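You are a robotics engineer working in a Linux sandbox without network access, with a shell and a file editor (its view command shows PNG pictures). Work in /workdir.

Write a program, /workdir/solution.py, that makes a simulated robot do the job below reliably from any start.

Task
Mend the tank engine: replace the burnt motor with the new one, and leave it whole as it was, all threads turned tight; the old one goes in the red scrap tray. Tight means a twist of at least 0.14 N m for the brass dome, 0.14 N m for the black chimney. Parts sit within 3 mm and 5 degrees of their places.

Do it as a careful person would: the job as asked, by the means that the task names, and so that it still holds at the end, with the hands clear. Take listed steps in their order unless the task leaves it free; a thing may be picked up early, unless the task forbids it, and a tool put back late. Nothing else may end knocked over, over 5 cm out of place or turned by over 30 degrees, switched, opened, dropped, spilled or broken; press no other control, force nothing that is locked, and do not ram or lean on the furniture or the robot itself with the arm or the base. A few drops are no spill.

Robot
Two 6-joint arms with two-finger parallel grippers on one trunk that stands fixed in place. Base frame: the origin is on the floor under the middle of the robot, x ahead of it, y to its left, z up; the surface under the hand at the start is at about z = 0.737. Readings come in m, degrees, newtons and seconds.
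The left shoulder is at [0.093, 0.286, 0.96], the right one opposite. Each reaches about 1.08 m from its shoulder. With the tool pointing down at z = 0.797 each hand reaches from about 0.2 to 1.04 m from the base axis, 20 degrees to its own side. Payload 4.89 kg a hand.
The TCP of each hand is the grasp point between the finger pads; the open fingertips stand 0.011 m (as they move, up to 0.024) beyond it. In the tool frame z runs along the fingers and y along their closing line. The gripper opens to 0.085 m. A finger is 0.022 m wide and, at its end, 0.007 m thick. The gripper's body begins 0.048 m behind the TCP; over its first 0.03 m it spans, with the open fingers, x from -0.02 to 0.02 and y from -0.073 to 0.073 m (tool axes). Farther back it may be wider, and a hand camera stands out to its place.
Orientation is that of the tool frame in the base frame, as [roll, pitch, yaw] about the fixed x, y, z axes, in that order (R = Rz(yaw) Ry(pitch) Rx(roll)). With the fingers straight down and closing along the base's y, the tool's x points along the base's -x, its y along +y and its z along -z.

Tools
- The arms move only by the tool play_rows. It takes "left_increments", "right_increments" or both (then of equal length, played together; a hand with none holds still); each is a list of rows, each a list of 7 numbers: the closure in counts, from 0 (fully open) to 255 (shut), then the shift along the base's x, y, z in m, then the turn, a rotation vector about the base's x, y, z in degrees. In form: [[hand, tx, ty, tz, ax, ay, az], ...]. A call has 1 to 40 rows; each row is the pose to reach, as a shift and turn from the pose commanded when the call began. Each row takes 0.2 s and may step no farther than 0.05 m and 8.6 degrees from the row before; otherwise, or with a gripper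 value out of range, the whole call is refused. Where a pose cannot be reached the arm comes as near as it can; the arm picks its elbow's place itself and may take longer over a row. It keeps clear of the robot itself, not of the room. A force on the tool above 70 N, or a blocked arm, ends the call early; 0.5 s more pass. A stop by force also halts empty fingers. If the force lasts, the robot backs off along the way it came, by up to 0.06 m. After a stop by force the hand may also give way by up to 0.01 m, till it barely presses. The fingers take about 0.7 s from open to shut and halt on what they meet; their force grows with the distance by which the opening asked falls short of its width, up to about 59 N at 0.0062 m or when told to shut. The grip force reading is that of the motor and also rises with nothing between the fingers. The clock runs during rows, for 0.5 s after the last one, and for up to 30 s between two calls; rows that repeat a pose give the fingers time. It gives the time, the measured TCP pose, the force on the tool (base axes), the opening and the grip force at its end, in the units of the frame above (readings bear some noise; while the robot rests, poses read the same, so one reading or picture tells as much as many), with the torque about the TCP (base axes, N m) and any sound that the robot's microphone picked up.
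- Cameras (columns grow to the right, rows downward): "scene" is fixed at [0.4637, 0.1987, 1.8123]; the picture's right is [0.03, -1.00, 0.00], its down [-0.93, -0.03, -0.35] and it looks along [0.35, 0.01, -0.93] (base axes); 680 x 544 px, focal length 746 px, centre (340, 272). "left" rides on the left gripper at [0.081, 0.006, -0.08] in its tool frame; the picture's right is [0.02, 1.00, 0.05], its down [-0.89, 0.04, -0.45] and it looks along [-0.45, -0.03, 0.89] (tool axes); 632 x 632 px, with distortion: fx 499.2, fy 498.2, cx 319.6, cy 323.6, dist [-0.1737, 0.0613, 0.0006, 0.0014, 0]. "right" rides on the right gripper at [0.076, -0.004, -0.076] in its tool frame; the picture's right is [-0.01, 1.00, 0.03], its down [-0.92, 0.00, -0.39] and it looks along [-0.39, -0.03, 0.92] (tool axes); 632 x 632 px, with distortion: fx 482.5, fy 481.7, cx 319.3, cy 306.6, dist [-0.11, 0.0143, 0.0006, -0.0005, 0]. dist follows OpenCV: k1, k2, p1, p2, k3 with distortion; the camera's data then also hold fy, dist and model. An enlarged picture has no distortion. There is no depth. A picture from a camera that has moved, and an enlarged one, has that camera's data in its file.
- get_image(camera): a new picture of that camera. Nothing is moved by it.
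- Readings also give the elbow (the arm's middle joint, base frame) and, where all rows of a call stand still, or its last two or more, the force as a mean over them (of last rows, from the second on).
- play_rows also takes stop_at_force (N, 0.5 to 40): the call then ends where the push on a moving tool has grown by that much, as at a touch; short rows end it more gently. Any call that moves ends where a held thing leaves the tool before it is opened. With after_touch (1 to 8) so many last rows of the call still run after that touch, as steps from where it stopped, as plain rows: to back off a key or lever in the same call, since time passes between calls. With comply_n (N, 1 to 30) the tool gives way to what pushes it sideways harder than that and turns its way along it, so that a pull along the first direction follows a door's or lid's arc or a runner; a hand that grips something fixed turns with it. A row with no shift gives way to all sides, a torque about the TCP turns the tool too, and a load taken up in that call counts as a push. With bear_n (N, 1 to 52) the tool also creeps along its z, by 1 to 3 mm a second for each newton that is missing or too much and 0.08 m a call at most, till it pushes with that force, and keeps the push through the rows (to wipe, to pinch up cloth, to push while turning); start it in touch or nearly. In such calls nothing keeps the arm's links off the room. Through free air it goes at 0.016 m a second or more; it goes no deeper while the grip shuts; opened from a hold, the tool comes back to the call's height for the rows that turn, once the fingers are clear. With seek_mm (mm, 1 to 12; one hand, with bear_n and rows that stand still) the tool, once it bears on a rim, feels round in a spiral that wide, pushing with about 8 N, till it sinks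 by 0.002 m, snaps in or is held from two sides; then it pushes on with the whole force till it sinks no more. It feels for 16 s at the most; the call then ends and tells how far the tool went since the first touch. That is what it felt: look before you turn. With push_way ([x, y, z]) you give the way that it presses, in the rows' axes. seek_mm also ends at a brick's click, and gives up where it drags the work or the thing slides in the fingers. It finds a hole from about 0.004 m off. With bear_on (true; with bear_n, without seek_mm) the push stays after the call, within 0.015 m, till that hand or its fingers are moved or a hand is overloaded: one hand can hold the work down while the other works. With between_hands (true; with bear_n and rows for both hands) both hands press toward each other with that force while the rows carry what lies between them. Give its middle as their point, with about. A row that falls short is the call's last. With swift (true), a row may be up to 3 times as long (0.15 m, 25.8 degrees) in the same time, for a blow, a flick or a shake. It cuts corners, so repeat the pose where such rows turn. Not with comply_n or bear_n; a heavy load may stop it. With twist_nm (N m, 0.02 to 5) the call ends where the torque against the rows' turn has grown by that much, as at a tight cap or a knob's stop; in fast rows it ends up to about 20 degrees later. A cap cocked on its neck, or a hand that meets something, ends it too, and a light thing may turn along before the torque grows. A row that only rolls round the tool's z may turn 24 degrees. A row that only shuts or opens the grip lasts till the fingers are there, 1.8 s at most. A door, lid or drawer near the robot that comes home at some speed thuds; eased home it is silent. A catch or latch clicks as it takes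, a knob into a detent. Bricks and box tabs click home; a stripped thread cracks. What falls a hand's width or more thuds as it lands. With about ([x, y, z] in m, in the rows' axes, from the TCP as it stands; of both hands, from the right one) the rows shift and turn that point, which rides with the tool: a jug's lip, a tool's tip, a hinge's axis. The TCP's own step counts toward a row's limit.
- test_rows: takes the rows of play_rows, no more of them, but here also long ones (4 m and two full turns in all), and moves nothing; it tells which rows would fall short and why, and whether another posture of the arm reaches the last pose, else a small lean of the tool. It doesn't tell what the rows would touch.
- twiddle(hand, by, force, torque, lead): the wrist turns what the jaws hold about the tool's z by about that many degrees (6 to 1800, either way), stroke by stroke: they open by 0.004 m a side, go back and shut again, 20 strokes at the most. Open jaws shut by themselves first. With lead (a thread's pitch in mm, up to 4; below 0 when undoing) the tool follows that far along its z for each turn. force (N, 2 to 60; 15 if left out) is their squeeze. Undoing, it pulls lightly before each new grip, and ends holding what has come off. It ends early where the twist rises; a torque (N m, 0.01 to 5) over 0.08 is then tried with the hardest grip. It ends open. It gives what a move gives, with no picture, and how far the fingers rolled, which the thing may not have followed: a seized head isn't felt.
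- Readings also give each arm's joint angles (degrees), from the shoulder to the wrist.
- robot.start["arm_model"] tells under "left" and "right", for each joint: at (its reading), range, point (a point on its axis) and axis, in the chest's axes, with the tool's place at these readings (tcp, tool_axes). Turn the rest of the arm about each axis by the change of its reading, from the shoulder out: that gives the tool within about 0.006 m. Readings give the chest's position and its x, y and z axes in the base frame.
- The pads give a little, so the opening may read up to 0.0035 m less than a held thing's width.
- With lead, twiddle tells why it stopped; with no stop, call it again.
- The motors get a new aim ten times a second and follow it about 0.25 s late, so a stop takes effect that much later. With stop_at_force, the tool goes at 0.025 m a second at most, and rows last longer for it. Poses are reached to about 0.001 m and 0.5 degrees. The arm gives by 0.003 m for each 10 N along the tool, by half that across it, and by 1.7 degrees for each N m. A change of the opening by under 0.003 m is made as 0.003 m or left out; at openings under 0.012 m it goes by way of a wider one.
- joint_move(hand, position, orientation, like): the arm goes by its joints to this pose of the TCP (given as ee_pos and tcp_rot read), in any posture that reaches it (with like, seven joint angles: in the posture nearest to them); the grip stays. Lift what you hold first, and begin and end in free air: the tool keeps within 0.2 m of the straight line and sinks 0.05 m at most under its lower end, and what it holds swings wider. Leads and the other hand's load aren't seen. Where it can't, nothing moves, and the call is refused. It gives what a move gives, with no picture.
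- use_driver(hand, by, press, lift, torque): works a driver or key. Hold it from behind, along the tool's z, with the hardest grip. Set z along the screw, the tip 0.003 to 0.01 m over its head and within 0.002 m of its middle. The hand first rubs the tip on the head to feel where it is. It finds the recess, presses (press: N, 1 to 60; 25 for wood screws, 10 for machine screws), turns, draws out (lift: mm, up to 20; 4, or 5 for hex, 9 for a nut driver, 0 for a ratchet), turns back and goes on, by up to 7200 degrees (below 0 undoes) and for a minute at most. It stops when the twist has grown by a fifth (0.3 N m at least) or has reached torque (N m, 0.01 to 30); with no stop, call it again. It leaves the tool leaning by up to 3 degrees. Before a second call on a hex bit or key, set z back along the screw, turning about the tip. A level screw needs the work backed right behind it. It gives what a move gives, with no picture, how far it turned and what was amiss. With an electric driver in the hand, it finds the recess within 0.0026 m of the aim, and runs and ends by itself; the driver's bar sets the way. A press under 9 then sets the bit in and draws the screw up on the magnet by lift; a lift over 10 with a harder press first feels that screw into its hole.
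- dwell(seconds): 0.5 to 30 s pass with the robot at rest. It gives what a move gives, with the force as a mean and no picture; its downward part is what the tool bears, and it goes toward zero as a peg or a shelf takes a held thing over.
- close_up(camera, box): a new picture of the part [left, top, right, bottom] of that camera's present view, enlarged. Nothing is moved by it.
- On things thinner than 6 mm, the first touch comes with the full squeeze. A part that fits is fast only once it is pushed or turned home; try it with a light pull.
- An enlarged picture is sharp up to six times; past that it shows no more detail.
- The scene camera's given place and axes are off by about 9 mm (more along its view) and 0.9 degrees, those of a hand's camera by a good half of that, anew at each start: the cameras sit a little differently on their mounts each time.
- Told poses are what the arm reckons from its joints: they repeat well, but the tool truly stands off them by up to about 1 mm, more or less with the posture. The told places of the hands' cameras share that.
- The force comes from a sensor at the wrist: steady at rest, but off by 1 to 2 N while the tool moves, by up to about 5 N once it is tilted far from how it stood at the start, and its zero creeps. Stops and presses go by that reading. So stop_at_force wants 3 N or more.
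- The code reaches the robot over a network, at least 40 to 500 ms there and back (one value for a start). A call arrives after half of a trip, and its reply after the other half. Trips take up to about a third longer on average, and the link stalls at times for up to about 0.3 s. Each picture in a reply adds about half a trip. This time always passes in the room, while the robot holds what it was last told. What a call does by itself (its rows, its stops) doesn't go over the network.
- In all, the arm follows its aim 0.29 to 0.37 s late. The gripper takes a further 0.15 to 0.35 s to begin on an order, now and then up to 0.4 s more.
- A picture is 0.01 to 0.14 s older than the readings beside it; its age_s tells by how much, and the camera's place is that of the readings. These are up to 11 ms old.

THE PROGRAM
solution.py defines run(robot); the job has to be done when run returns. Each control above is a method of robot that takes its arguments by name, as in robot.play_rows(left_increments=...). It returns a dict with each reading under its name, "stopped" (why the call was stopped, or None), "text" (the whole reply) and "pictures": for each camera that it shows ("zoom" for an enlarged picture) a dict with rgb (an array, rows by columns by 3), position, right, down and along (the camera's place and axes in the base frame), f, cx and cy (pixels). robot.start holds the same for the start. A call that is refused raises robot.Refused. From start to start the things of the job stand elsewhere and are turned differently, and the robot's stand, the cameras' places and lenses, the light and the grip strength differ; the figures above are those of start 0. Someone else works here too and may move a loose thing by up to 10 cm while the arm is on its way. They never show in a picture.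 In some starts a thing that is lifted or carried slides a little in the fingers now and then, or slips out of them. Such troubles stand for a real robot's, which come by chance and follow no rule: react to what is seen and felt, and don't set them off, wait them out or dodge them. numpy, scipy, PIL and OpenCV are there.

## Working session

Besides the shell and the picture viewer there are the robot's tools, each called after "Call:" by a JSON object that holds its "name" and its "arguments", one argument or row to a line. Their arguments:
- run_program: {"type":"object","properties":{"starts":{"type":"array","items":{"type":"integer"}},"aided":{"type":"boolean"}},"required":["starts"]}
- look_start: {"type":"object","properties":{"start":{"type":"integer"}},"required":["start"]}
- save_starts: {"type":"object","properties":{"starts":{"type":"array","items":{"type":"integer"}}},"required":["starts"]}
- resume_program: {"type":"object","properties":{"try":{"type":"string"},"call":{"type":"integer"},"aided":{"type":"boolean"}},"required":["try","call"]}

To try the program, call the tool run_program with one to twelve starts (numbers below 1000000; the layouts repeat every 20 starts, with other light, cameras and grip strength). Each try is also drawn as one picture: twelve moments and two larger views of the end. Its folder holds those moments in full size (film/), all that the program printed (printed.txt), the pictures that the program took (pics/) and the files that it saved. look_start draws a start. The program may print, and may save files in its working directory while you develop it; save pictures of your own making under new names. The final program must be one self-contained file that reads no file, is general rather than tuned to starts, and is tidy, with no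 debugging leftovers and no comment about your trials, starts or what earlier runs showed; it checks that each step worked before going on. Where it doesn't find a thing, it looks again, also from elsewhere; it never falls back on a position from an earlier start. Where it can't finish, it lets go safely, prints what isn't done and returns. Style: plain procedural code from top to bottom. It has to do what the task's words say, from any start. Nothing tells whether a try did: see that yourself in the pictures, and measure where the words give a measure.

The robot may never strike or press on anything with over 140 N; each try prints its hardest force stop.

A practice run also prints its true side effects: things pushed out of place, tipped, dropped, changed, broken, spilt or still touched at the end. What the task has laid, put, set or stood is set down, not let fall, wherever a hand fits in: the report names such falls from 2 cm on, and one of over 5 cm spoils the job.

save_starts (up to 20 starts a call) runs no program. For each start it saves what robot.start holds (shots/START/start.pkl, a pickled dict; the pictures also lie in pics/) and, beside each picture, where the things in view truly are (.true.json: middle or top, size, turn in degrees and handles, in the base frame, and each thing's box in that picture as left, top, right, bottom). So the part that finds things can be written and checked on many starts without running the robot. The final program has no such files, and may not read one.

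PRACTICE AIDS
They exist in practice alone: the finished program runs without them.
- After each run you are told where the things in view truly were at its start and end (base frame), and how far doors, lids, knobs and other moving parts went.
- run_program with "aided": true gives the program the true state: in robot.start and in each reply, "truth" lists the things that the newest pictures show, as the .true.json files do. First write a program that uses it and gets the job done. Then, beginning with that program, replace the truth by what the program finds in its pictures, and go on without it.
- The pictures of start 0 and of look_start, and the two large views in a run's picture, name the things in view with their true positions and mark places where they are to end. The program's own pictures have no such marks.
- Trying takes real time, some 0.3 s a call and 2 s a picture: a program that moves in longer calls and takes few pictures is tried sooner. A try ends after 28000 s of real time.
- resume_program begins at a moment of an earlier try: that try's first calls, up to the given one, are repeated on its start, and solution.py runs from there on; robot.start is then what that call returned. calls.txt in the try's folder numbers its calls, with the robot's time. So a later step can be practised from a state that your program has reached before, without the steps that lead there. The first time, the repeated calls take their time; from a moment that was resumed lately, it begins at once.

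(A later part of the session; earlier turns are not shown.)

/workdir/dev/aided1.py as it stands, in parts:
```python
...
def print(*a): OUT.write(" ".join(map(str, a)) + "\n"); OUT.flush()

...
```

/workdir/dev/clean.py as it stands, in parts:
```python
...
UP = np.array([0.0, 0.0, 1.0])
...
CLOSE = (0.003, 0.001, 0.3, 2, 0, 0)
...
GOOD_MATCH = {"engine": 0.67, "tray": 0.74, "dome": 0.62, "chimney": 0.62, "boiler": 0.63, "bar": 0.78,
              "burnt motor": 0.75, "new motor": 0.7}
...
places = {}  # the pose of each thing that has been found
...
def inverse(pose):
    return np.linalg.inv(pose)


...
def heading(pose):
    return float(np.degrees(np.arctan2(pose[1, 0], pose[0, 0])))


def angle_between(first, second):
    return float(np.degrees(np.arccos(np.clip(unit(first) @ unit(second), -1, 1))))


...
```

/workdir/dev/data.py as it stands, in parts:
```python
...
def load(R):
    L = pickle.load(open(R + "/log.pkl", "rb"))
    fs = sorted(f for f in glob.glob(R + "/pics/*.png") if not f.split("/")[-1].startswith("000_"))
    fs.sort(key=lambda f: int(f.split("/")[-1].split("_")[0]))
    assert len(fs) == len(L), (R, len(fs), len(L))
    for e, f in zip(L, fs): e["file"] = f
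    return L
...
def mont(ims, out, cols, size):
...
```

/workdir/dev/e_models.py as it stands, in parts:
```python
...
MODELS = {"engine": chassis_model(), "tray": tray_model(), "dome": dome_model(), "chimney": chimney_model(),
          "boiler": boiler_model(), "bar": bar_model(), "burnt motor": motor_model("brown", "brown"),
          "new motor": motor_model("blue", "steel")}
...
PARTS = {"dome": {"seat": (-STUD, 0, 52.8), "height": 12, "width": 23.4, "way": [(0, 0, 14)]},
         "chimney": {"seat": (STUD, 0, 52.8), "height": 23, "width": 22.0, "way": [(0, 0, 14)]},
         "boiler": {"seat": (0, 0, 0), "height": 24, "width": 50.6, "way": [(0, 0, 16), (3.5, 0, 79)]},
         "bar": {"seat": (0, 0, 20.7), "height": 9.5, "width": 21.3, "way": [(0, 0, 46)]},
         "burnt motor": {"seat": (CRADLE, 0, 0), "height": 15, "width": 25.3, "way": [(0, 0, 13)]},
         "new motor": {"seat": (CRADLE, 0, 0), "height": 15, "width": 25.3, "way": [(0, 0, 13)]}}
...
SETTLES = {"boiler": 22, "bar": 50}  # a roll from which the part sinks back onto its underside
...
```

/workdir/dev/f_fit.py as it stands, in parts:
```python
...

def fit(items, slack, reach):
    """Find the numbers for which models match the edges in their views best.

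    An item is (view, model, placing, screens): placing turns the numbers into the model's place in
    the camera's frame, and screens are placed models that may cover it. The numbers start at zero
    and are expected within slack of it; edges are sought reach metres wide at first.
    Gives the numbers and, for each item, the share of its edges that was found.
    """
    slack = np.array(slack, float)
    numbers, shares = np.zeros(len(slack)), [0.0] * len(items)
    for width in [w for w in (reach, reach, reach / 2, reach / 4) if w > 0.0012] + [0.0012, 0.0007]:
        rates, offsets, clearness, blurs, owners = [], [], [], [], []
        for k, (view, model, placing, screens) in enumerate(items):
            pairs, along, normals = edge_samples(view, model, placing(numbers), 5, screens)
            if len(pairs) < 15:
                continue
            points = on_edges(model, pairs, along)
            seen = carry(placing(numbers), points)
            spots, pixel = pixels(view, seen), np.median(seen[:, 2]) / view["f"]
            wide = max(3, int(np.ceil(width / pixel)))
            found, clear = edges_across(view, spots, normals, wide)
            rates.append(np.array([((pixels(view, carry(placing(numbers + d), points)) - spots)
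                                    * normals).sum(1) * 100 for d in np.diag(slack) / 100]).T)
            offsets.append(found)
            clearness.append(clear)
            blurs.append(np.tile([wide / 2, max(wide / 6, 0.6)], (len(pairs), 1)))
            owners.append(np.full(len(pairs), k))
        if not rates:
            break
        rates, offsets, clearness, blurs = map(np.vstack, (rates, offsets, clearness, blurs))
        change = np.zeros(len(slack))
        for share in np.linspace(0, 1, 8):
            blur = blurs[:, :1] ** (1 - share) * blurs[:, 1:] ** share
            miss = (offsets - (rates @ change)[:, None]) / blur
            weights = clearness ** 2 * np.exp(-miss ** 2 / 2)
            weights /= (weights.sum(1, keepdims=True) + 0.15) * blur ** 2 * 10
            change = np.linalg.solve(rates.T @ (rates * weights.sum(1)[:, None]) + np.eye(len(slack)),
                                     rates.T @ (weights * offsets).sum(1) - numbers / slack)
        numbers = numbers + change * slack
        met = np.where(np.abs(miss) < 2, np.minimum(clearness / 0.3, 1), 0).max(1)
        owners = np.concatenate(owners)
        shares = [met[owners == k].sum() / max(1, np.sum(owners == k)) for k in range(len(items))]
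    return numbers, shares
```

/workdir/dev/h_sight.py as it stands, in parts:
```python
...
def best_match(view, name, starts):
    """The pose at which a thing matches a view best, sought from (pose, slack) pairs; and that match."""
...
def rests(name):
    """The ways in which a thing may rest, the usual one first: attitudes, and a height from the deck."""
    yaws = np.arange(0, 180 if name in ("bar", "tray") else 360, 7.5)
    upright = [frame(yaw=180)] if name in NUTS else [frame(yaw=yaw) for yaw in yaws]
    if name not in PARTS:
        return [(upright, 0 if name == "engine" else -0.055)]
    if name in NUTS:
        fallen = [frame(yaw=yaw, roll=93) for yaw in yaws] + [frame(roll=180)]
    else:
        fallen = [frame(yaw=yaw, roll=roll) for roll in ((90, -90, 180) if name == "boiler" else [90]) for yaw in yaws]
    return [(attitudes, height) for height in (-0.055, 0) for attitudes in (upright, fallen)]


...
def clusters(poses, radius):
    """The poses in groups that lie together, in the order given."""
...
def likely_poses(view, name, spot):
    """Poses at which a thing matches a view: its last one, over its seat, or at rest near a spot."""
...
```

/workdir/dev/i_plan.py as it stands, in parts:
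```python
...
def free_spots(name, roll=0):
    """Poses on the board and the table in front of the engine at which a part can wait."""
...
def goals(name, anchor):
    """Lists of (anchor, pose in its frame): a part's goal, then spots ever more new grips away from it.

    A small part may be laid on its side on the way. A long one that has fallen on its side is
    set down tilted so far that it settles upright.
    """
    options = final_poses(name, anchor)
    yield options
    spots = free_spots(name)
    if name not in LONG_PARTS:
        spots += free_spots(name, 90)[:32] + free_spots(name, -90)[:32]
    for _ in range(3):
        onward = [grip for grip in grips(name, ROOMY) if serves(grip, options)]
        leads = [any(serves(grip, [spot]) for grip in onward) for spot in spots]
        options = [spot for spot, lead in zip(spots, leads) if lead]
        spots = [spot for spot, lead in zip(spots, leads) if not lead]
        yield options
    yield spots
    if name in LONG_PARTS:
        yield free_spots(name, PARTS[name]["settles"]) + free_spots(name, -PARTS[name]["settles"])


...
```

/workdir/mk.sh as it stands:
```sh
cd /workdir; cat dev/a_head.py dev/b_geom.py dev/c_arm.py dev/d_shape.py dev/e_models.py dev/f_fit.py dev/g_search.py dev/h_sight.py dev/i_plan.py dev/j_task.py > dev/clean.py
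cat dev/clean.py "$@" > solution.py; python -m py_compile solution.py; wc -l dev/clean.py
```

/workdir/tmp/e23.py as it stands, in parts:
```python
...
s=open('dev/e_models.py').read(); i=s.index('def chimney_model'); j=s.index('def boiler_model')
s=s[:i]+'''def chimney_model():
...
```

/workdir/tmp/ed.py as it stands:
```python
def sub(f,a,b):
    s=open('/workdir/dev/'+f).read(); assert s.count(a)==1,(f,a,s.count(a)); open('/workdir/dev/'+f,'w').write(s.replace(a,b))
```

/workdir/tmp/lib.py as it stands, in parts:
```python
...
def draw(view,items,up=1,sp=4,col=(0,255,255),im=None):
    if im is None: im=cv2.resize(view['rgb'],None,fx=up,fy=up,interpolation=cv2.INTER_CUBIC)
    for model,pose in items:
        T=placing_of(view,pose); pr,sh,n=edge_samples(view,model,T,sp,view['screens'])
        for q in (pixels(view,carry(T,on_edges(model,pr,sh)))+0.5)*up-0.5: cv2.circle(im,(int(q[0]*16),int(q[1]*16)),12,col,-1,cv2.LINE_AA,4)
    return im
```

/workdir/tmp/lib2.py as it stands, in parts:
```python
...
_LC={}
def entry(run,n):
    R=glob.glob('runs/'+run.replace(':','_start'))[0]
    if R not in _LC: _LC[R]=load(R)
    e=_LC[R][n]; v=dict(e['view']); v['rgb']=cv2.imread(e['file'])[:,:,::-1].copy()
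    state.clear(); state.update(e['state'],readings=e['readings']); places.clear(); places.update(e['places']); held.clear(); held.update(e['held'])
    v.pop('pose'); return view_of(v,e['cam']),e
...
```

```bash
cd /workdir && cat dev/z_log.py dev/z_slip.py dev/summ.py tmp/t18.py tmp/t21.py tmp/t24.py tmp/lib2.py tmp/ed.py; ls runs; df -h /workdir | tail -1
```

```text
# ================= development logging (not part of the final program)
import pickle, traceback, time as _time
_OUT = open("out.txt", "w"); _VIEWS = []; _CALLS = []; _TR = {}
_TRUE = {"dome": "brass dome", "chimney": "black chimney", "boiler": "saddle tank boiler", "bar": "brass clamp bar", "burnt motor": "burnt motor", "new motor": "new motor", "engine": "tank engine chassis", "tray": "red scrap tray"}
def _log(*a): _OUT.write("%6.1f " % state["readings"]["clock"] + " ".join(map(str, a)) + "\n"); _OUT.flush()
def _fp(P): return "None" if P is None else "(%.1f %.1f %.1f | yaw %.1f tilt %.1f)" % (*(P[:3, 3] * 1000), heading(P), angle_between(P[:3, 2], UP))
def _wrap(name, after=None, before=None):
    f = globals()[name]
    def g(*a, **k):
        if before: before(*a, **k)
        r = f(*a, **k)
        if after: after(r, *a, **k)
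        return r
    globals()[name] = g
def _seen(v, cam, *a):
    v["n"] = len(_VIEWS)
    _VIEWS.append(dict(view={k: x for k, x in v.items() if k not in ("rgb", "smooth", "screens")}, cam=cam, places=dict(places), held=dict(held), state={k: (dict(x) if isinstance(x, dict) else x) for k, x in state.items() if k not in ("robot", "readings")},
                       readings={k: x for k, x in state["readings"].items() if k not in ("pictures", "text", "truth", "arm_model")}, fits=[]))
_wrap("look", _seen); _wrap("look_closely", _seen)
def _bm(r, view, name, starts):
    guesses=[starts[0][0]]
    _VIEWS[view["n"]]["fits"].append((name, guesses[0], r[0], r[1]))
    _log("    v%d %s match %.2f" % (view["n"], name, r[1]), _fp(r[0]), "d", _fp(None if r[0] is None else inverse(guesses[0]) @ r[0]), "HELD" if name == held.get("name") else "")
_wrap("best_match", _bm)
def _pl(r, hand, rows, **k):
    x = state["readings"]
    ex = [l for l in x["text"].split("\n") if not l.startswith(("left_", "right_", "chest", "clock", "left joints", "right joints")) and "as much as was asked" not in l]
    _CALLS.append(dict({q: v for q, v in x.items() if q not in ("pictures", "text")}, hand=hand, rows=rows, limits=k))
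    if ex: _log("      TEXT", hand, k, reading(hand, "force"), " / ".join(ex)[:220])
_wrap("play", _pl)
_wrap("bring", None, lambda *a: _log("BRING", a))
_wrap("find", lambda r, *a: _log("  FOUND", a[0], _fp(inverse(places.get("bench", np.eye(4))) @ places[a[0]])), lambda *a: _log("  FIND", a))
_wrap("choose_grip", lambda r, *a: _log("  grip", r["hand"], _fp(r["grasp"] @ FINGERS_DOWN), r["gap"]) if r else _log("Error no grip"))
_wrap("take", lambda r, *a: _log("  take", r))
_wrap("insert", lambda r, p: _log("  lower engine", r, held and "short %.1f" % (1000 * off_seat(held["name"], places[held["name"]])[2, 3])))
_wrap("set_down", lambda r, p, t: _log("  lower down", _fp(inverse(places["bench"]) @ p), r, held and "short %.1f" % (1000 * (places[held["name"]] - p)[2, 3])))
_wrap("is_at", lambda r, n, a: _log("  is_at", n, a, r, _fp(off_seat(n, places[n])) if a == "engine" else _fp(inverse(places[a]) @ places[n])))
_wrap("calibrate", lambda r, h: _log("calibrated", h, _fp(inverse(state["told mount"][h]) @ state["mount"][h])))
_wrap("check_engine", lambda r: _log("checked", _fp(inverse(places["bench"]) @ places["engine"]), state["twisted"]))
_wrap("tighten", lambda r, g: _log("  tighten", r))
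_wrap("survey_engine", lambda r: _log("surveyed", _fp(places["engine"]), state["scale"]))
_wrap("roll", lambda r, h, a, lead=0, *x, **k: lead and _log("      roll %.0f" % a, r, "room %.0f" % wrist_room(h)[0], reading(h, "force"), reading(h, "moment"), reading(h, "gripper_width")))
_wrap("comes_off", lambda r, h: _log("      comes_off", r))
_wrap("screw_down", lambda r, g: _log("  screwed", r, [round(c[g["hand"] + "_moment"][2], 2) for c in _CALLS[-14:]]))
_run = run
def run(robot):
    t = _time.process_time()
    try: _run(robot)
    except Exception: _log(traceback.format_exc()); print(traceback.format_exc()[-600:])
    finally:
        _log("END cpu %.0f views %d calls %d" % (_time.process_time() - t, len(_VIEWS), len(_CALLS)))
        pickle.dump(_VIEWS, open("log.pkl", "wb")); pickle.dump(_CALLS, open("calls.pkl", "wb"))

_rng = np.random.default_rng(); _arm = {"t": None, "steps": None}
_take0, _play0, _bring0 = take, play, bring
def bring(name, anchor):
    if _arm["steps"] is None: _arm["steps"] = [STEPS[k] for k in _rng.choice(10, 4, replace=False)]
    _arm["t"] = _rng.uniform(0.5, 5.5) if (name, anchor) in _arm["steps"] else None
    _arm["t0"] = None
    return _bring0(name, anchor)
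def play(hand, rows, **k):
    if held and _arm["t"] is not None:
        if _arm["t0"] is None: _arm["t0"] = state["readings"]["clock"]
        n = max(0, int((_arm["t0"] + _arm["t"] - state["readings"]["clock"]) / 0.2))
        if n < len(rows):
            _log("Error SLIP", held["name"], "%.1f" % _arm["t"]); _arm["t"] = None
            c = int(255 * (1 - (held["width"] + 0.012) / 0.085))
            _play0(hand, rows[:n] + [[c] + r[1:] for r in rows[n:n + 3]]); _play0(hand, [[c, 0, 0, 0, 0, 0, 0]] * 2); _play0(hand, [row(hand)])
            return True
    return _play0(hand, rows, **k)
import sys,glob,re
for R in sorted(glob.glob('runs/%s*'%sys.argv[1]),key=lambda r:int(r.split('start')[-1].split('_')[0])):
    L=[re.sub(' +',' ',l.replace(' | yaw','').replace(' tilt ',' t')).strip() for l in open(R+'/out.txt')]
    out=[];finding=False;nf=0;tw=[];seat=[];cur='';sl=[]
    for l in L:
        w=l.split()
        if 'BRING' in l: cur=l.split("'")[1][:5]+'>'+l.split("'")[3][:3]
        elif 'FIND' in l:
            finding=True;nf+=1;t0=float(w[0])
        elif 'FOUND' in l:
            finding=False
            if nf>3 or float(w[0])-t0>20: out.append(l+' %.0fs m%s'%(float(w[0])-t0,m))
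        elif ' match ' in l:
            m=float(l.split('match ')[1].split()[0])
            if not finding:
                d=[float(x.strip('t')) for x in l.split(' d (')[1].split(')')[0].split()] if ' d (' in l else [9]*5
                if m<(0.68 if 'boiler' in l else 0.8) or (max(map(abs,d[:3]))>4 and 'HELD' not in l) or d[4]>3: out.append(cur+' '+re.sub(r'\(.*?\) d','d',l))
                elif max(map(abs,d[:3]))>2.5 and 'HELD' in l: sl.append(cur)
        elif 'take False' in l or ('lower' in l and 'False' in l) or ('is_at' in l and ' tray ' not in l and 'False' in l and abs(float(l.split('(')[1].split()[1]))<60): out.append(cur+' '+l)
        elif 'is_at' in l and 'engine' in l: v=[float(x) for x in l.split('(')[1].split()[:3]]; seat.append('%.1f'%sum(x*x for x in v)**.5)
        elif 'screwed' in l:
            tw.append(l.split(', ')[-1][:-1])
            if 'False' in l: out.append(l)
        elif 'TEXT' in l and 'torque grew' not in l and not l.endswith('thud'): out.append(cur+' '+l[:200])
        elif 'Error' in l or 'tighten False' in l: out.append(l)
        elif 'checked' in l and (float(l.split(' t')[1].split(')')[0])>0.6 or 'True' in l): out.append(l)
    print(R[5:],L[-1].split()[0],'twist',' '.join(tw),'seat',' '.join(x for i,x in enumerate(seat) if i==0 or x!=seat[i-1]),'slid' if sl else '',' '.join(sl))
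    for o in out[:int(sys.argv[2]) if len(sys.argv)>2 else 12]: print('     ',o)
# planner Monte Carlo with moved things and noisy grasps
import pickle,glob,json,time,sys
exec(open('tmp/lib.py').read()); exec(compile(open('dev/clean.py').read(),'dev/clean.py','exec'))
from multiprocessing import Pool
def one(n):
    rng=np.random.default_rng(n+int(sys.argv[1]))
    class Rb: start=pickle.load(open('shots/%d/start.pkl'%n,'rb'))
    T={**truths(n+20),**truths(n)}
    for R in glob.glob('runs/0[01][09]_start%d'%n):
        for e in load(R):
            for x in e['truth']: T.setdefault(x['name'],x)
    s=T['saddle tank boiler']['size'][0]/.151; state.update(robot=Rb,readings=Rb.start,scale=s); o='%2d'%n; tm=0
    f=lambda k:frame([*T[k]['centre'][:2],T[k]['foot_top_z'][0]],T[k]['yaw'])
    def shove(name):
        for _ in range(50):
            a=rng.uniform(0,6.28); d=rng.uniform(.04,.1); p=moved(places[name],[d*np.cos(a),d*np.sin(a),0],rng.uniform(-10,10)*UP)
            body = grid(*np.linspace(MODELS[name]["points"].min(0), MODELS[name]["points"].max(0), 8).T)
            if is_clear(carry(p@scaled(s),body),15,name) and p[0,3]<0.98: places[name]=p; return
    for rep in range(int(sys.argv[2])):
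        places.clear(); E=f('saddle tank boiler')@frame([.0085,0,0]); places.update(engine=E,bench=E); places.update({k:E@seat(k) for k in PARTS}); places['new motor']=f('new motor')@frame([.0055,0,0])
        places['tray']=f('red scrap tray') if 'red scrap tray' in T else frame(T['engine scrap']['top'],T['engine scrap']['yaw'])
        if rep%2: shove('tray')
        for name,a in STEPS:
            w=None
            for k in range(6):
                if rep and k<2 and name not in fitted_parts() and rng.random()<.6: shove(name)
                t=time.time(); g=choose_grip(name,a); tm=max(tm,time.time()-t)
                if g is None: w='nogrip'; break
                held.update(g); held['grasp']=g['grasp']@nudged(np.eye(4),rng.normal(0,1,6)*[.001,.0003,.001,.5,.5,.5])
                w,p=next(((w,p) for op in goals(name,a) for w,p in op if workable(held,places[w]@p,w)),('noplace',None)); held.clear()
                if p is None: break
                places[name]=places[w]@p
                if w==a: break
            if w!=a: o+=' FAIL %s>%s %s %s;'%(name,a,w,((inverse(E)@places[name])[:2,3]*1000).round()); break
            if k>1 or k and not rep: o+=' %s%d'%(name[:3],k)
    return o+' max %.1fs'%tm
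with Pool(2) as P: print('\n'.join(P.map(one,range(20),1)))
# replay the wide views of searches
exec(open('tmp/lib2.py').read())
fp=lambda P:"(%.0f %.0f %.0f y%.0f t%.0f)"%(*(P[:3,3]*1000),heading(P),angle_between(P[:3,2],UP))
ims=[]
for a in sys.argv[1:]:
    run,mx=a.split(','); R=glob.glob('runs/'+run.replace(':','_start'))[0]; L=load(R); _LC[R]=L; c=0
    for n,e in enumerate(L):
        if len(e['fits'])<4 or 'new motor' not in e['places']: continue
        c+=1
        if c>int(mx): break
        v,e=entry(run,n); name=e['fits'][0][0]; spot=v['tool'][:2,3]+[0.06,0]; t=time.time()
        M=[]; _f=best_match
        best_match=lambda *a:(M.append(_f(*a)),M[-1])[1]
        G=clusters(likely_poses(v,name,spot),0.045)[:3]; best_match=_f; sc=lambda p:[m[1] for m in M if m[0] is p][0]
        print(run,n,name,'%.1fs'%(time.time()-t),' '.join('%.2f%s'%(sc(g[0]),fp(inverse(places['bench'])@g[0])) for g in G))
        im=v['rgb'].copy()
        for g,col in zip(G,[(0,255,255),(255,0,255),(0,0,255)]): im=draw(v,[(MODELS[name],g[0])],1,4,col,im=im)
        ims.append((im,'%s,%d %s'%(run,n,name)))
mont(ims,'tmp/m.png',4,440)
# replay all single sightings and compare with the logged result
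exec(open('tmp/lib2.py').read())
import collections
from multiprocessing import Pool
def one(R):
    run=R[5:].replace('_start',':'); L=load(R); _LC[R]=L; S=[]
    for n,e in enumerate(L):
        if len(e['fits']) not in (1,2) or 'bench' not in e['places']: continue
        for name,g,p,m in e['fits']:
            if p is None or m<GOOD_MATCH[name] or (len(sys.argv)>2 and name not in sys.argv[2:]): continue
            v,e=entry(run,n); q,k=bm(v,name,g); S.append((name,round(k,2),round(m,2),round(1000*length((q-p)[:3,3]),1),'%s,%d'%(run,n)))
    return S
with Pool(2) as P: S=sum(P.map(one,sorted(glob.glob('runs/%s*'%sys.argv[1])),1),[])
for name in MODELS:
    x=sorted(s[1:] for s in S if s[0]==name)
    if x: print(name,len(x),'lowest',x[:3],'| moved most',sorted(x,key=lambda y:-y[2])[:2])
exec(open('tmp/lib.py').read()); exec(compile(open('dev/clean.py').read(),'dev/clean.py','exec'))
_LC={}
def entry(run,n):
    R=glob.glob('runs/'+run.replace(':','_start'))[0]
    if R not in _LC: _LC[R]=load(R)
    e=_LC[R][n]; v=dict(e['view']); v['rgb']=cv2.imread(e['file'])[:,:,::-1].copy()
    state.clear(); state.update(e['state'],readings=e['readings']); places.clear(); places.update(e['places']); held.clear(); held.update(e['held'])
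    v.pop('pose'); return view_of(v,e['cam']),e
def crop(im,v,pose,r,up=1):
    c=carry(inverse(v['pose']),[carry(pose,[0,0,.012])]); q=(pixels(v,c)[0]*up).astype(int); h=int(r*v['f']/c[0,2]*up)
    return im[max(0,q[1]-h):q[1]+h,max(0,q[0]-h):q[0]+h]

def bm(v,name,*g):
    global best_match
    keep=(dict(places),dict(held)); f=best_match; R=[]
    best_match=lambda *a:(R.append(f(*a)),R[-1])[1]
    sight(v,name,*g); best_match=f
    places.clear(); places.update(keep[0]); held.clear(); held.update(keep[1])
    if held: places[held["name"]] = tool(held["hand"]) @ inverse(held["grasp"])
    return (g[0] if R[0][0] is None else R[0][0]),R[0][1]
def sub(f,a,b):
    s=open('/workdir/dev/'+f).read(); assert s.count(a)==1,(f,a,s.count(a)); open('/workdir/dev/'+f,'w').write(s.replace(a,b))
002_start0
003_start0
004_start0
005_start0
006_start0
007_start0
009_start1
009_start13
009_start7
009_start8
010_start10
010_start11
010_start15
010_start16
010_start17
010_start19
010_start2
010_start3
010_start4
010_start5
010_start6
010_start9
011_start40
011_start42
011_start51
011_start59
012_start40
012_start42
013_start41
013_start43
013_start45
013_start46
013_start51
013_start52
013_start54
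013_start55
013_start56
013_start57
013_start58
013_start59
014_start44
014_start47
014_start48
014_start58
015_start48
016_start49
016_start50
016_start53
016_start60
016_start61
016_start62
016_start63
016_start64
016_start65
016_start66
016_start67
016_start75
017_start40
017_start41
017_start44
017_start46
017_start51
017_start54
017_start56
017_start57
017_start59
017_start62
018_start40
018_start41
018_start43
018_start45
018_start46
018_start47
018_start51
018_start52
018_start54
018_start57
018_start58
018_start62
/dev/vda        252G  4.7G   77G   6% /
```

```bash
cd /workdir && cat > tmp/e28.py <<'EOF'
exec(open('tmp/ed.py').read())
sub('i_plan.py','''free_spots(name, PARTS[name]["settles"]) + free_spots(name, -PARTS[name]["settles"])''','''free_spots(name, SETTLES[name]) + free_spots(name, -SETTLES[name])''')
sub('f_fit.py','''def fit(items, slack, reach):''','''def share_found(met, normals):
    """The share of an outline that was met; less if its ends are missing, as on any long straight edge."""
    rarest = (normals @ np.linalg.eigh(normals.T @ normals)[1][:, 0]) ** 2
    return met.mean() * min(1, 0.5 + np.average(met, weights=rarest + 1e-9)) if len(met) else 0.0


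def fit(items, slack, reach):''')
sub('f_fit.py','''        rates, offsets, clearness, blurs, owners = [], [], [], [], []
''','''        rates, offsets, clearness, blurs, sides, owners = [], [], [], [], [], []
''')
sub('f_fit.py','''            owners.append(np.full(len(pairs), k))
''','''            sides.append(normals)
            owners.append(np.full(len(pairs), k))
''')
sub('f_fit.py','''        rates, offsets, clearness, blurs = map(np.vstack, (rates, offsets, clearness, blurs))
''','''        rates, offsets, clearness, blurs, sides = map(np.vstack, (rates, offsets, clearness, blurs, sides))
''')
sub('f_fit.py','''        shares = [met[owners == k].sum() / max(1, np.sum(owners == k)) for k in range(len(items))]
''','''        shares = [share_found(met[owners == k], sides[owners == k]) for k in range(len(items))]
''')
sub('h_sight.py','''    return [(attitudes, height) for height in (-0.055, 0) for attitudes in (upright, fallen)]
''','''    return [(upright, -0.055), (fallen, -0.055), (upright, 0)] + [(fallen, 0)] * (name != "boiler")
''')
EOF
python tmp/e28.py && sh mk.sh && time python tmp/t21.py 018:52,4 018:58,3 018:46,3 017:46,3 018:43,1 018:51,1 018:40,1
```

```text
1465 dev/clean.py
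018:52 22 chimney 4.2s 1.00(30 -85 -44 y-47 t93)
018:52 37 bar 2.9s 1.00(-65 -139 -43 y121 t81) 0.55(-161 43 -43 y89 t90) 0.52(4 -5 25 y2 t3)
018:52 41 bar 2.5s 0.86(-84 164 -42 y-180 t94) 0.47(-169 172 -56 y180 t4)
018:52 46 bar 2.9s 1.00(-66 -137 -45 y121 t82) 0.64(5 -2 16 y1 t3) 0.50(-28 -241 -67 y-168 t0)
018:58 28 boiler 4.5s 0.94(-2 -1 -1 y-0 t0)
018:58 42 new motor 2.9s 0.89(195 -56 -42 y76 t91)
018:58 48 new motor 2.9s 0.84(285 -147 -59 y22 t0)
018:46 29 bar 3.9s 0.98(1 1 19 y-0 t0)
018:46 48 bar 3.6s 0.96(1 0 19 y0 t0)
018:46 51 boiler 4.0s 0.99(31 -192 -36 y15 t96)
017:46 22 chimney 4.3s 0.55(40 -43 -43 y0 t91) 0.53(-5 -59 -42 y87 t93) 0.46(211 -96 -56 y-103 t0)
017:46 29 chimney 4.5s 0.87(45 -36 -40 y4 t96)
017:46 37 boiler 3.9s 0.69(7 3 -4 y0 t0)
018:43 29 bar 3.7s 0.98(-56 -62 -50 y-180 t0) 0.83(-70 27 12 y-90 t90) 0.77(-68 86 -42 y-90 t90)
018:51 27 boiler 5.4s 0.93(0 -1 -1 y-0 t0)
018:40 22 chimney 3.6s 0.93(46 -72 -55 y-105 t0)
real	1m0.641s
user	1m6.503s
sys	0m0.400s
```

```bash
cd /workdir && time python tmp/t24.py 016
```

```text
engine 234 lowest [(0.78, 0.78, 0.0, '016:66,66'), (0.78, 0.78, 0.0, '016:67,52'), (0.78, 0.78, 0.0, '016:75,54')] | moved most [(0.95, 0.92, 0.2, '016:49,46'), (0.93, 0.92, 0.1, '016:53,46')]
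tray 11 lowest [(0.92, 0.92, 0.0, '016:64,32'), (0.93, 0.93, 0.0, '016:65,38'), (0.93, 0.93, 0.0, '016:66,32')] | moved most [(0.92, 0.92, 0.0, '016:64,32'), (0.93, 0.93, 0.0, '016:65,38')]
dome 62 lowest [(0.92, 0.92, 0.0, '016:61,55'), (0.93, 0.93, 0.0, '016:50,61'), (0.93, 0.93, 0.0, '016:50,63')] | moved most [(0.92, 0.92, 0.0, '016:61,55'), (0.93, 0.93, 0.0, '016:50,61')]
chimney 57 lowest [(0.86, 0.86, 0.0, '016:75,66'), (0.89, 0.89, 0.0, '016:61,66'), (0.91, 0.91, 0.0, '016:65,70')] | moved most [(0.93, 0.95, 0.3, '016:50,72'), (0.93, 0.94, 0.1, '016:50,70')]
boiler 62 lowest [(0.65, 0.65, 0.0, '016:66,51'), (0.66, 0.66, 0.0, '016:66,27'), (0.73, 0.73, 0.0, '016:75,45')] | moved most [(0.82, 0.82, 0.6, '016:50,55'), (0.88, 0.88, 0.2, '016:75,51')]
bar 59 lowest [(0.83, 0.83, 0.0, '016:50,46'), (0.88, 0.88, 0.0, '016:63,49'), (0.9, 0.9, 0.0, '016:60,43')] | moved most [(0.94, 0.91, 0.2, '016:67,43'), (0.97, 0.98, 0.1, '016:49,29')]
burnt motor 46 lowest [(0.44, 0.88, 0.0, '016:62,43'), (0.44, 0.88, 0.0, '016:62,63'), (0.44, 0.89, 0.0, '016:62,67')] | moved most [(0.44, 0.88, 0.0, '016:62,43'), (0.44, 0.88, 0.0, '016:62,63')]
new motor 48 lowest [(0.57, 0.83, 12.9, '016:49,13'), (0.73, 0.81, 10.7, '016:75,13'), (0.74, 0.87, 13.7, '016:66,13')] | moved most [(0.9, 0.92, 14.9, '016:63,13'), (0.74, 0.87, 13.7, '016:66,13')]
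real	1m24.950s
user	2m39.895s
sys	0m0.414s
```

```bash
cd /workdir && cat > tmp/t27.py <<'EOF'
exec(open('tmp/lib2.py').read())
ims=[]
for run,n in (('018:52',41),('018:43',29)):
    v,e=entry(run,n); name='bar'; spot=v['tool'][:2,3]+[0.06,0]
    G=clusters(likely_poses(v,name,spot),0.045)[:3]
    im=v['rgb'].copy(); ims.append((im.copy(),'raw'))
    for g,col in zip(G,[(0,255,255),(255,0,255),(0,0,255)]): im=draw(v,[(MODELS[name],g[0])],1,4,col,im=im)
    ims.append((im,'%s,%d'%(run,n)))
mont(ims,'tmp/m.png',2,632)
EOF
python tmp/t27.py
```

```text
(no output)
```

View /workdir/tmp/m.png

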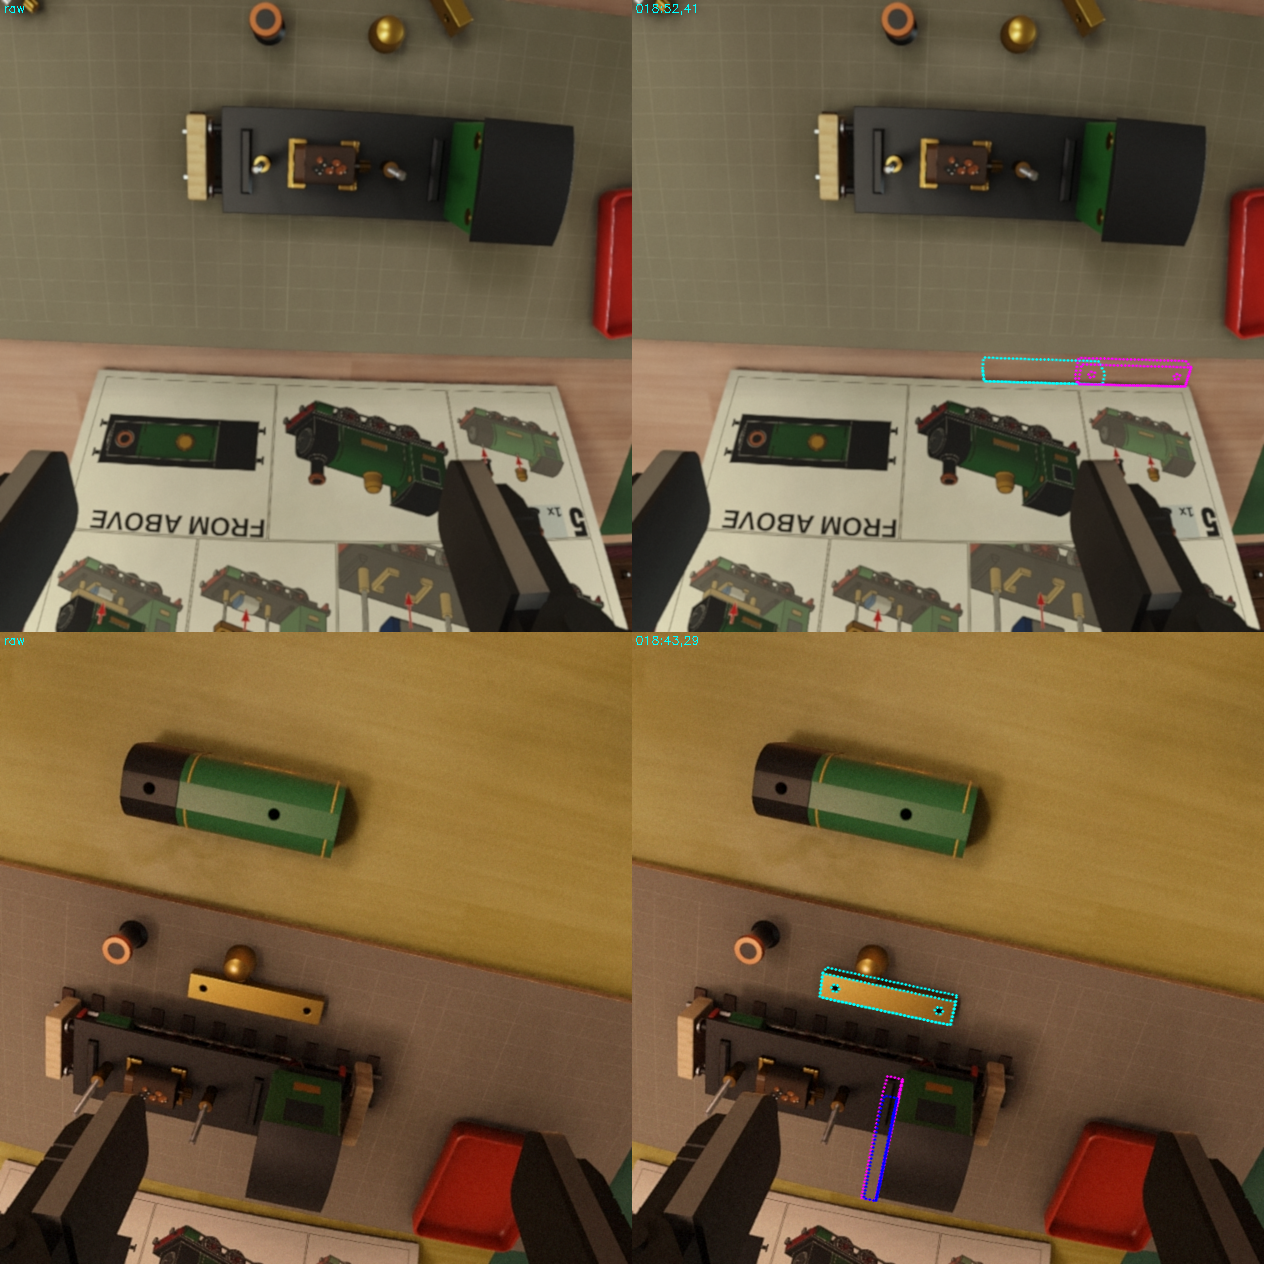

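```bash
cd /workdir && cat > tmp/t28.py <<'EOF'
exec(open('tmp/lib2.py').read())
for run,n,k in (('018:52',41,0),('018:43',29,1)):
    v,e=entry(run,n); name='bar'; spot=v['tool'][:2,3]+[0.06,0]
    G=clusters(likely_poses(v,name,spot),0.045)[:3]
    f=share_found
    def share_found(met,normals):
        r=(normals @ np.linalg.eigh(normals.T @ normals)[1][:, 0]) ** 2
        print(len(met), met.mean().round(2), np.average(met,weights=r).round(2), met[r>.5].round(1)); return f(met,normals)
    print(best_match(v,name,[(G[k][0],CLOSE)])[1]); share_found=f
EOF
python tmp/t28.py
```

```text
84 0.89 0.53 [0.  0.  0.9 1.  1.  0.5 0.  0.  0.  1.  1. ]
84 0.89 0.53 [0.  0.  0.9 1.  1.  0.5 0.  0.  0.  1.  1. ]
84 0.86 0.53 [0.  0.  0.9 1.  1.  0.5 0.  0.  0.  1.  1. ]
84 0.87 0.53 [0.  0.  0.9 1.  1.  0.5 0.  0.  0.  1.  1. ]
84 0.86 0.53 [0.  0.  0.9 1.  1.  0.5 0.  0.  0.  1.  1. ]
0.86251247
119 0.84 0.93 [1.  1.  1.  1.  1.  0.6]
119 0.84 0.93 [1.  1.  1.  1.  1.  0.6]
119 0.83 0.83 [1. 1. 1. 1. 1. 0.]
119 0.83 0.83 [1. 1. 1. 1. 1. 0.]
119 0.83 0.83 [1. 1. 1. 1. 1. 0.]
0.83081174
```

```bash
cd /workdir && cat > tmp/t29.py <<'EOF'
exec(open('tmp/lib2.py').read())
from multiprocessing import Pool
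f=share_found; last=[]
def share_found(met,normals):
    r=(normals @ np.linalg.eigh(normals.T @ normals)[1][:, 0]) ** 2
    if len(met): last[:]=[met.mean().round(2), np.average(met,weights=r+1e-9).round(2)]
    return f(met,normals)
def one(R):
    run=R[5:].replace('_start',':'); L=load(R); _LC[R]=L; S=[]
    for n,e in enumerate(L):
        if len(e['fits']) not in (1,2) or 'bench' not in e['places']: continue
        for name,g,p,m in e['fits']:
            if p is None or m<GOOD_MATCH[name]: continue
            v,e=entry(run,n); q,k=best_match(v,name,[(p,CLOSE)])
            if k>=GOOD_MATCH[name]: S.append((name,round(float(last[1]/last[0]),2),float(last[0]),float(last[1]),'%s,%d'%(run,n)))
    return S
with Pool(2) as P: S=sum(P.map(one,sorted(glob.glob('runs/01[678]*')),1),[])
for name in MODELS:
    x=sorted(s[1:] for s in S if s[0]==name)
    if x: print(name,len(x),x[:5],'| lowest',sorted(x,key=lambda y:y[1])[:2])
EOF
time python tmp/t29.py
```

```text
engine 496 [(0.76, 0.8799999952316284, 0.67, '016:65,57'), (0.78, 0.9200000166893005, 0.72, '016:65,14'), (0.8, 0.8899999856948853, 0.71, '018:57,71'), (0.81, 0.9100000262260437, 0.74, '016:64,53'), (0.82, 0.949999988079071, 0.78, '018:57,60')] | lowest [(1.08, 0.7400000095367432, 0.8, '017:44,117'), (1.2, 0.7599999904632568, 0.91, '017:44,118')]
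tray 23 [(0.93, 0.9200000166893005, 0.86, '016:64,32'), (0.96, 0.9100000262260437, 0.87, '018:58,39'), (0.97, 0.9399999976158142, 0.91, '018:46,38'), (0.97, 0.9599999785423279, 0.93, '016:50,32'), (0.98, 0.9399999976158142, 0.92, '016:61,32')] | lowest [(1.14, 0.800000011920929, 0.91, '016:75,32'), (1.07, 0.8799999952316284, 0.94, '018:43,95')]
dome 246 [(0.88, 0.8799999952316284, 0.77, '017:44,99'), (0.89, 0.9100000262260437, 0.81, '018:41,80'), (0.9, 0.9300000071525574, 0.84, '018:62,88'), (0.9, 0.9399999976158142, 0.85, '016:49,53'), (0.93, 0.9200000166893005, 0.86, '016:50,61')] | lowest [(1.0, 0.75, 0.75, '017:51,24'), (1.14, 0.8299999833106995, 0.95, '018:45,22')]
chimney 205 [(0.89, 0.9100000262260437, 0.81, '018:47,92'), (0.9, 0.8999999761581421, 0.81, '018:47,90'), (0.9, 0.8999999761581421, 0.81, '018:47,96'), (0.9, 0.9100000262260437, 0.82, '018:47,94'), (0.95, 0.9300000071525574, 0.88, '017:56,112')] | lowest [(1.23, 0.7300000190734863, 0.9, '018:52,23'), (1.04, 0.75, 0.78, '017:46,30')]
boiler 160 [(0.5, 0.7400000095367432, 0.37, '018:46,58'), (0.53, 0.7599999904632568, 0.4, '018:46,64'), (0.54, 0.7400000095367432, 0.4, '018:46,71'), (0.56, 0.7099999785423279, 0.4, '018:58,101'), (0.59, 0.7599999904632568, 0.45, '018:46,101')] | lowest [(1.16, 0.6399999856948853, 0.74, '016:66,51'), (1.22, 0.6399999856948853, 0.78, '016:66,27')]
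bar 167 [(0.77, 0.949999988079071, 0.73, '016:61,28'), (0.79, 0.9100000262260437, 0.72, '018:45,36'), (0.8, 0.9200000166893005, 0.74, '018:52,36'), (0.8, 0.9399999976158142, 0.75, '016:60,28'), (0.83, 0.9399999976158142, 0.78, '018:47,62')] | lowest [(1.08, 0.8399999737739563, 0.91, '016:50,46'), (1.07, 0.8799999952316284, 0.94, '016:63,49')]
burnt motor 95 [(0.85, 0.800000011920929, 0.68, '017:44,60'), (0.9, 0.7699999809265137, 0.69, '018:40,62'), (0.91, 0.75, 0.68, '018:40,110'), (0.91, 0.8700000047683716, 0.79, '018:54,45'), (0.92, 0.7699999809265137, 0.71, '018:40,103')] | lowest [(0.91, 0.75, 0.68, '018:40,110'), (0.96, 0.7599999904632568, 0.73, '018:40,55')]
new motor 126 [(0.87, 0.8700000047683716, 0.76, '017:62,13'), (0.87, 0.8899999856948853, 0.77, '018:54,13'), (0.9, 0.8700000047683716, 0.78, '018:41,50'), (0.9, 0.9200000166893005, 0.83, '018:58,47'), (0.91, 0.8199999928474426, 0.75, '016:75,13')] | lowest [(1.16, 0.75, 0.87, '018:62,58'), (0.91, 0.8199999928474426, 0.75, '016:75,13')]
real	0m36.768s
user	1m8.278s
sys	0m0.946s
```

```bash
cd /workdir && cat > tmp/e29.py <<'EOF'
exec(open('tmp/ed.py').read())
sub('f_fit.py','''    return met.mean() * min(1, 0.5 + np.average(met, weights=rarest + 1e-9)) if len(met) else 0.0''','''    return min(met.mean(), 1.3 * np.average(met, weights=rarest + 1e-9)) if len(met) else 0.0''')
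EOF
python tmp/e29.py && sh mk.sh && time python tmp/t21.py 018:52,4 018:58,6 018:46,5 && time python tmp/t18.py 0 3; cat tmp/t26.py; ls tmp/*.py | tr '\n' ' '
```

```text
1465 dev/clean.py
018:52 22 chimney 3.9s 1.00(30 -85 -44 y-47 t93)
018:52 37 bar 2.6s 1.00(-65 -139 -43 y121 t81) 0.55(-161 43 -43 y89 t90) 0.52(4 -5 25 y2 t3)
018:52 41 bar 2.3s 0.69(-84 164 -42 y-180 t94)
018:52 46 bar 2.7s 1.00(-66 -137 -45 y121 t82) 0.64(5 -2 16 y1 t3) 0.50(-28 -241 -67 y-168 t0)
018:58 28 boiler 4.0s 0.94(-2 -1 -1 y-0 t0)
018:58 42 new motor 2.8s 0.89(195 -56 -42 y76 t91)
018:58 48 new motor 2.7s 0.84(285 -147 -59 y22 t0)
018:58 65 boiler 3.4s 
018:58 72 boiler 3.8s 
018:58 79 boiler 3.4s 
018:46 29 bar 3.7s 0.98(1 1 19 y-0 t0)
018:46 48 bar 3.5s 0.96(1 0 19 y0 t0)
018:46 51 boiler 4.0s 0.99(31 -192 -36 y15 t96)
018:46 57 boiler 4.6s 0.68(33 -195 -47 y15 t85)
018:46 63 boiler 4.4s 0.79(32 -197 -46 y15 t73)
 0 max 0.8s
 1 max 0.6s
 2 bur1 max 3.0s
 3 bur1 max 2.7s
 4 max 1.3s
 5 bur1 max 3.1s
 6 max 0.6s
 7 max 1.3s
 8 max 0.7s
 9 max 0.6s
10 max 0.9s
11 max 0.7s
12 bur1 max 2.4s
13 bur1 new2 max 2.1s
14 bur1 max 2.7s
15 max 0.7s
16 max 0.7s
17 bur1 max 2.6s
18 max 0.7s
19 max 2.7s
# planner Monte Carlo with fallen parts
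s=open('tmp/t18.py').read(); i=s.index("    for rep in range"); exec(s[:i]+'''
    for rep in range(int(sys.argv[2])):
        places.clear(); E=f('saddle tank boiler')@frame([.0085,0,0]); places.update(engine=E,bench=E); places.update({k:E@seat(k) for k in PARTS}); places['new motor']=f('new motor')@frame([.0055,0,0])
        places['tray']=f('red scrap tray') if 'red scrap tray' in T else frame(T['engine scrap']['top'],T['engine scrap']['yaw'])
        stop=rng.choice([0,1,8,9,0,1,8,9,2,3,4,5,6,7])
        for i,(name,a) in enumerate(STEPS[:stop+1]):
            if i==stop:
                while True:
                    tilt=rng.choice([0,92,92,92,180 if name=='chimney' else 92]) if name in NUTS else rng.choice([0,90,-90])
                    A=frame(yaw=rng.uniform(0,360),roll=tilt)
                    p=E@moved(A,[rng.normal(0,.07),rng.normal(-.06,.07),-.05-outline(name,A)[:,2].min()])
                    if is_clear(np.vstack([outline(name,p),bulk(name,p).mean(0)]+[bulk(name,p)]*(name not in NUTS)),0,name): break
                places[name]=p; d=inverse(E)@p; desc='%s>%s(%.0f %.0f y%.0f t%d)'%(name,a,*(bulk(name,d).mean(0)[:2]*1000),heading(d),tilt)
            w=None
            for k in range(7):
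                t=time.time(); g=choose_grip(name,a); tm=max(tm,time.time()-t)
                if g is None:
                    w='nogrip'; nb=min([part for part in PARTS if part not in (name, *fitted_parts()) and not is_at(part, "tray")] or [name],key=lambda part: length((places[part] - places[name])[:2, 3]))
                    g=k<3 and nb!=name and choose_grip(nb,'aside')
                    if not g: break
                    places[nb]=E@next(p for op in goals(nb,'aside') for w_,p in op if workable(g,E@p)); continue
                held.update(g); held['grasp']=g['grasp']@nudged(np.eye(4),rng.normal(0,1,6)*[.001,.0003,.001,.5,.5,.5])
                w,p=next(((w,p) for op in goals(name,a) for w,p in op if workable(held,places[w]@p,w)),('noplace',None)); held.clear()
                if p is None: break
                if 0.3<p[2,2]<0.9: p=frame([*p[:2,3],-.063],heading(p)); w='tilted'
                elif p[2,2]<0.3: p=frame(p[:3,3],np.degrees(np.arctan2(p[1,2],p[0,2]))+90,roll=92) if name in NUTS else p; w='lying'
                places[name]=places.get(w,E)@p
                if w==a: break
            if w!=a: o+='\\\\n   FAIL %s %s k%d;'%(desc if i==stop else name,w,k); break
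            if i==stop: o+=' %d'%k
    return o+' max %.1fs'%tm
''')
with Pool(2) as P: print('\n'.join(P.map(one,range(20),1)).replace('\\n','\n'))
tmp/e20.py tmp/e21.py tmp/e22.py tmp/e23.py tmp/e24.py tmp/e25.py tmp/e26.py tmp/e27.py tmp/e28.py tmp/e29.py tmp/ed.py tmp/lib.py tmp/lib2.py tmp/sv.py tmp/sv2.py tmp/t1.py tmp/t10.py tmp/t11.py tmp/t12.py tmp/t13.py tmp/t14.py tmp/t15.py tmp/t16.py tmp/t17.py tmp/t18.py tmp/t19.py tmp/t2.py tmp/t20.py tmp/t21.py tmp/t22.py tmp/t23.py tmp/t24.py tmp/t25.py tmp/t26.py tmp/t27.py tmp/t28.py tmp/t29.py tmp/t3.py tmp/v1.py tmp/v2.py tmp/v3.py tmp/v4.py tmp/v5.py tmp/w.py 
real	0m52.572s
user	0m57.859s
sys	0m0.257s

real	2m28.886s
user	4m48.266s
sys	0m0.165s
```

```bash
cd /workdir && cat > tmp/t27.py <<'EOF'
exec(open('tmp/lib2.py').read())
ims=[]
fp=lambda P:"(%.0f %.0f %.0f y%.0f t%.0f)"%(*(P[:3,3]*1000),heading(P),angle_between(P[:3,2],UP))
for a in sys.argv[1:]:
    run,n=a.split(','); n=int(n)
    v,e=entry(run,n); name=e['fits'][0][0]; spot=v['tool'][:2,3]+[0.06,0]
    M=[]; _f=best_match
    best_match=lambda *a:(M.append(_f(*a)),M[-1])[1]
    P=likely_poses(v,name,spot); G=clusters(P,0.045)[:3]; best_match=_f; sc=lambda p:[m[1] for m in M if m[0] is p][0]
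    print(a,name,' '.join('%.2f%s'%(sc(p),fp(inverse(places['bench'])@p)) for p in P[:6]))
    im=v['rgb'].copy()
    for g,col in zip(G,[(0,255,255),(255,0,255),(0,0,255)]): im=draw(v,[(MODELS[name],g[0])],1,4,col,im=im)
    ims.append((im,'%s,%d'%(run,n)))
mont(ims,'tmp/m.png',min(3,len(ims)),500)
EOF
python tmp/t27.py 018:58,65 018:58,72 018:58,79 018:46,51 018:46,57 018:46,63
```

```text
018:58,65 boiler 
018:58,72 boiler 
018:58,79 boiler 
018:46,51 boiler 0.99(31 -192 -36 y15 t96) 0.88(22 -164 -6 y15 t178) 0.87(24 -165 -12 y15 t180) 0.81(31 -191 -40 y16 t90) 0.77(23 -166 -60 y15 t5) 0.73(22 -166 -59 y15 t4)
018:46,57 boiler 0.68(33 -195 -47 y15 t85) 0.63(27 -169 -65 y14 t7) 0.61(27 -169 -65 y14 t7) 0.57(27 -169 -68 y15 t0) 0.52(27 -193 -14 y15 t180)
018:46,63 boiler 0.79(32 -197 -46 y15 t73) 0.74(33 -192 -54 y15 t76) 0.73(24 -166 -63 y15 t12) 0.68(33 -193 -50 y16 t85) 0.59(20 -157 -39 y16 t94) 0.58(21 -157 -41 y15 t90)
```

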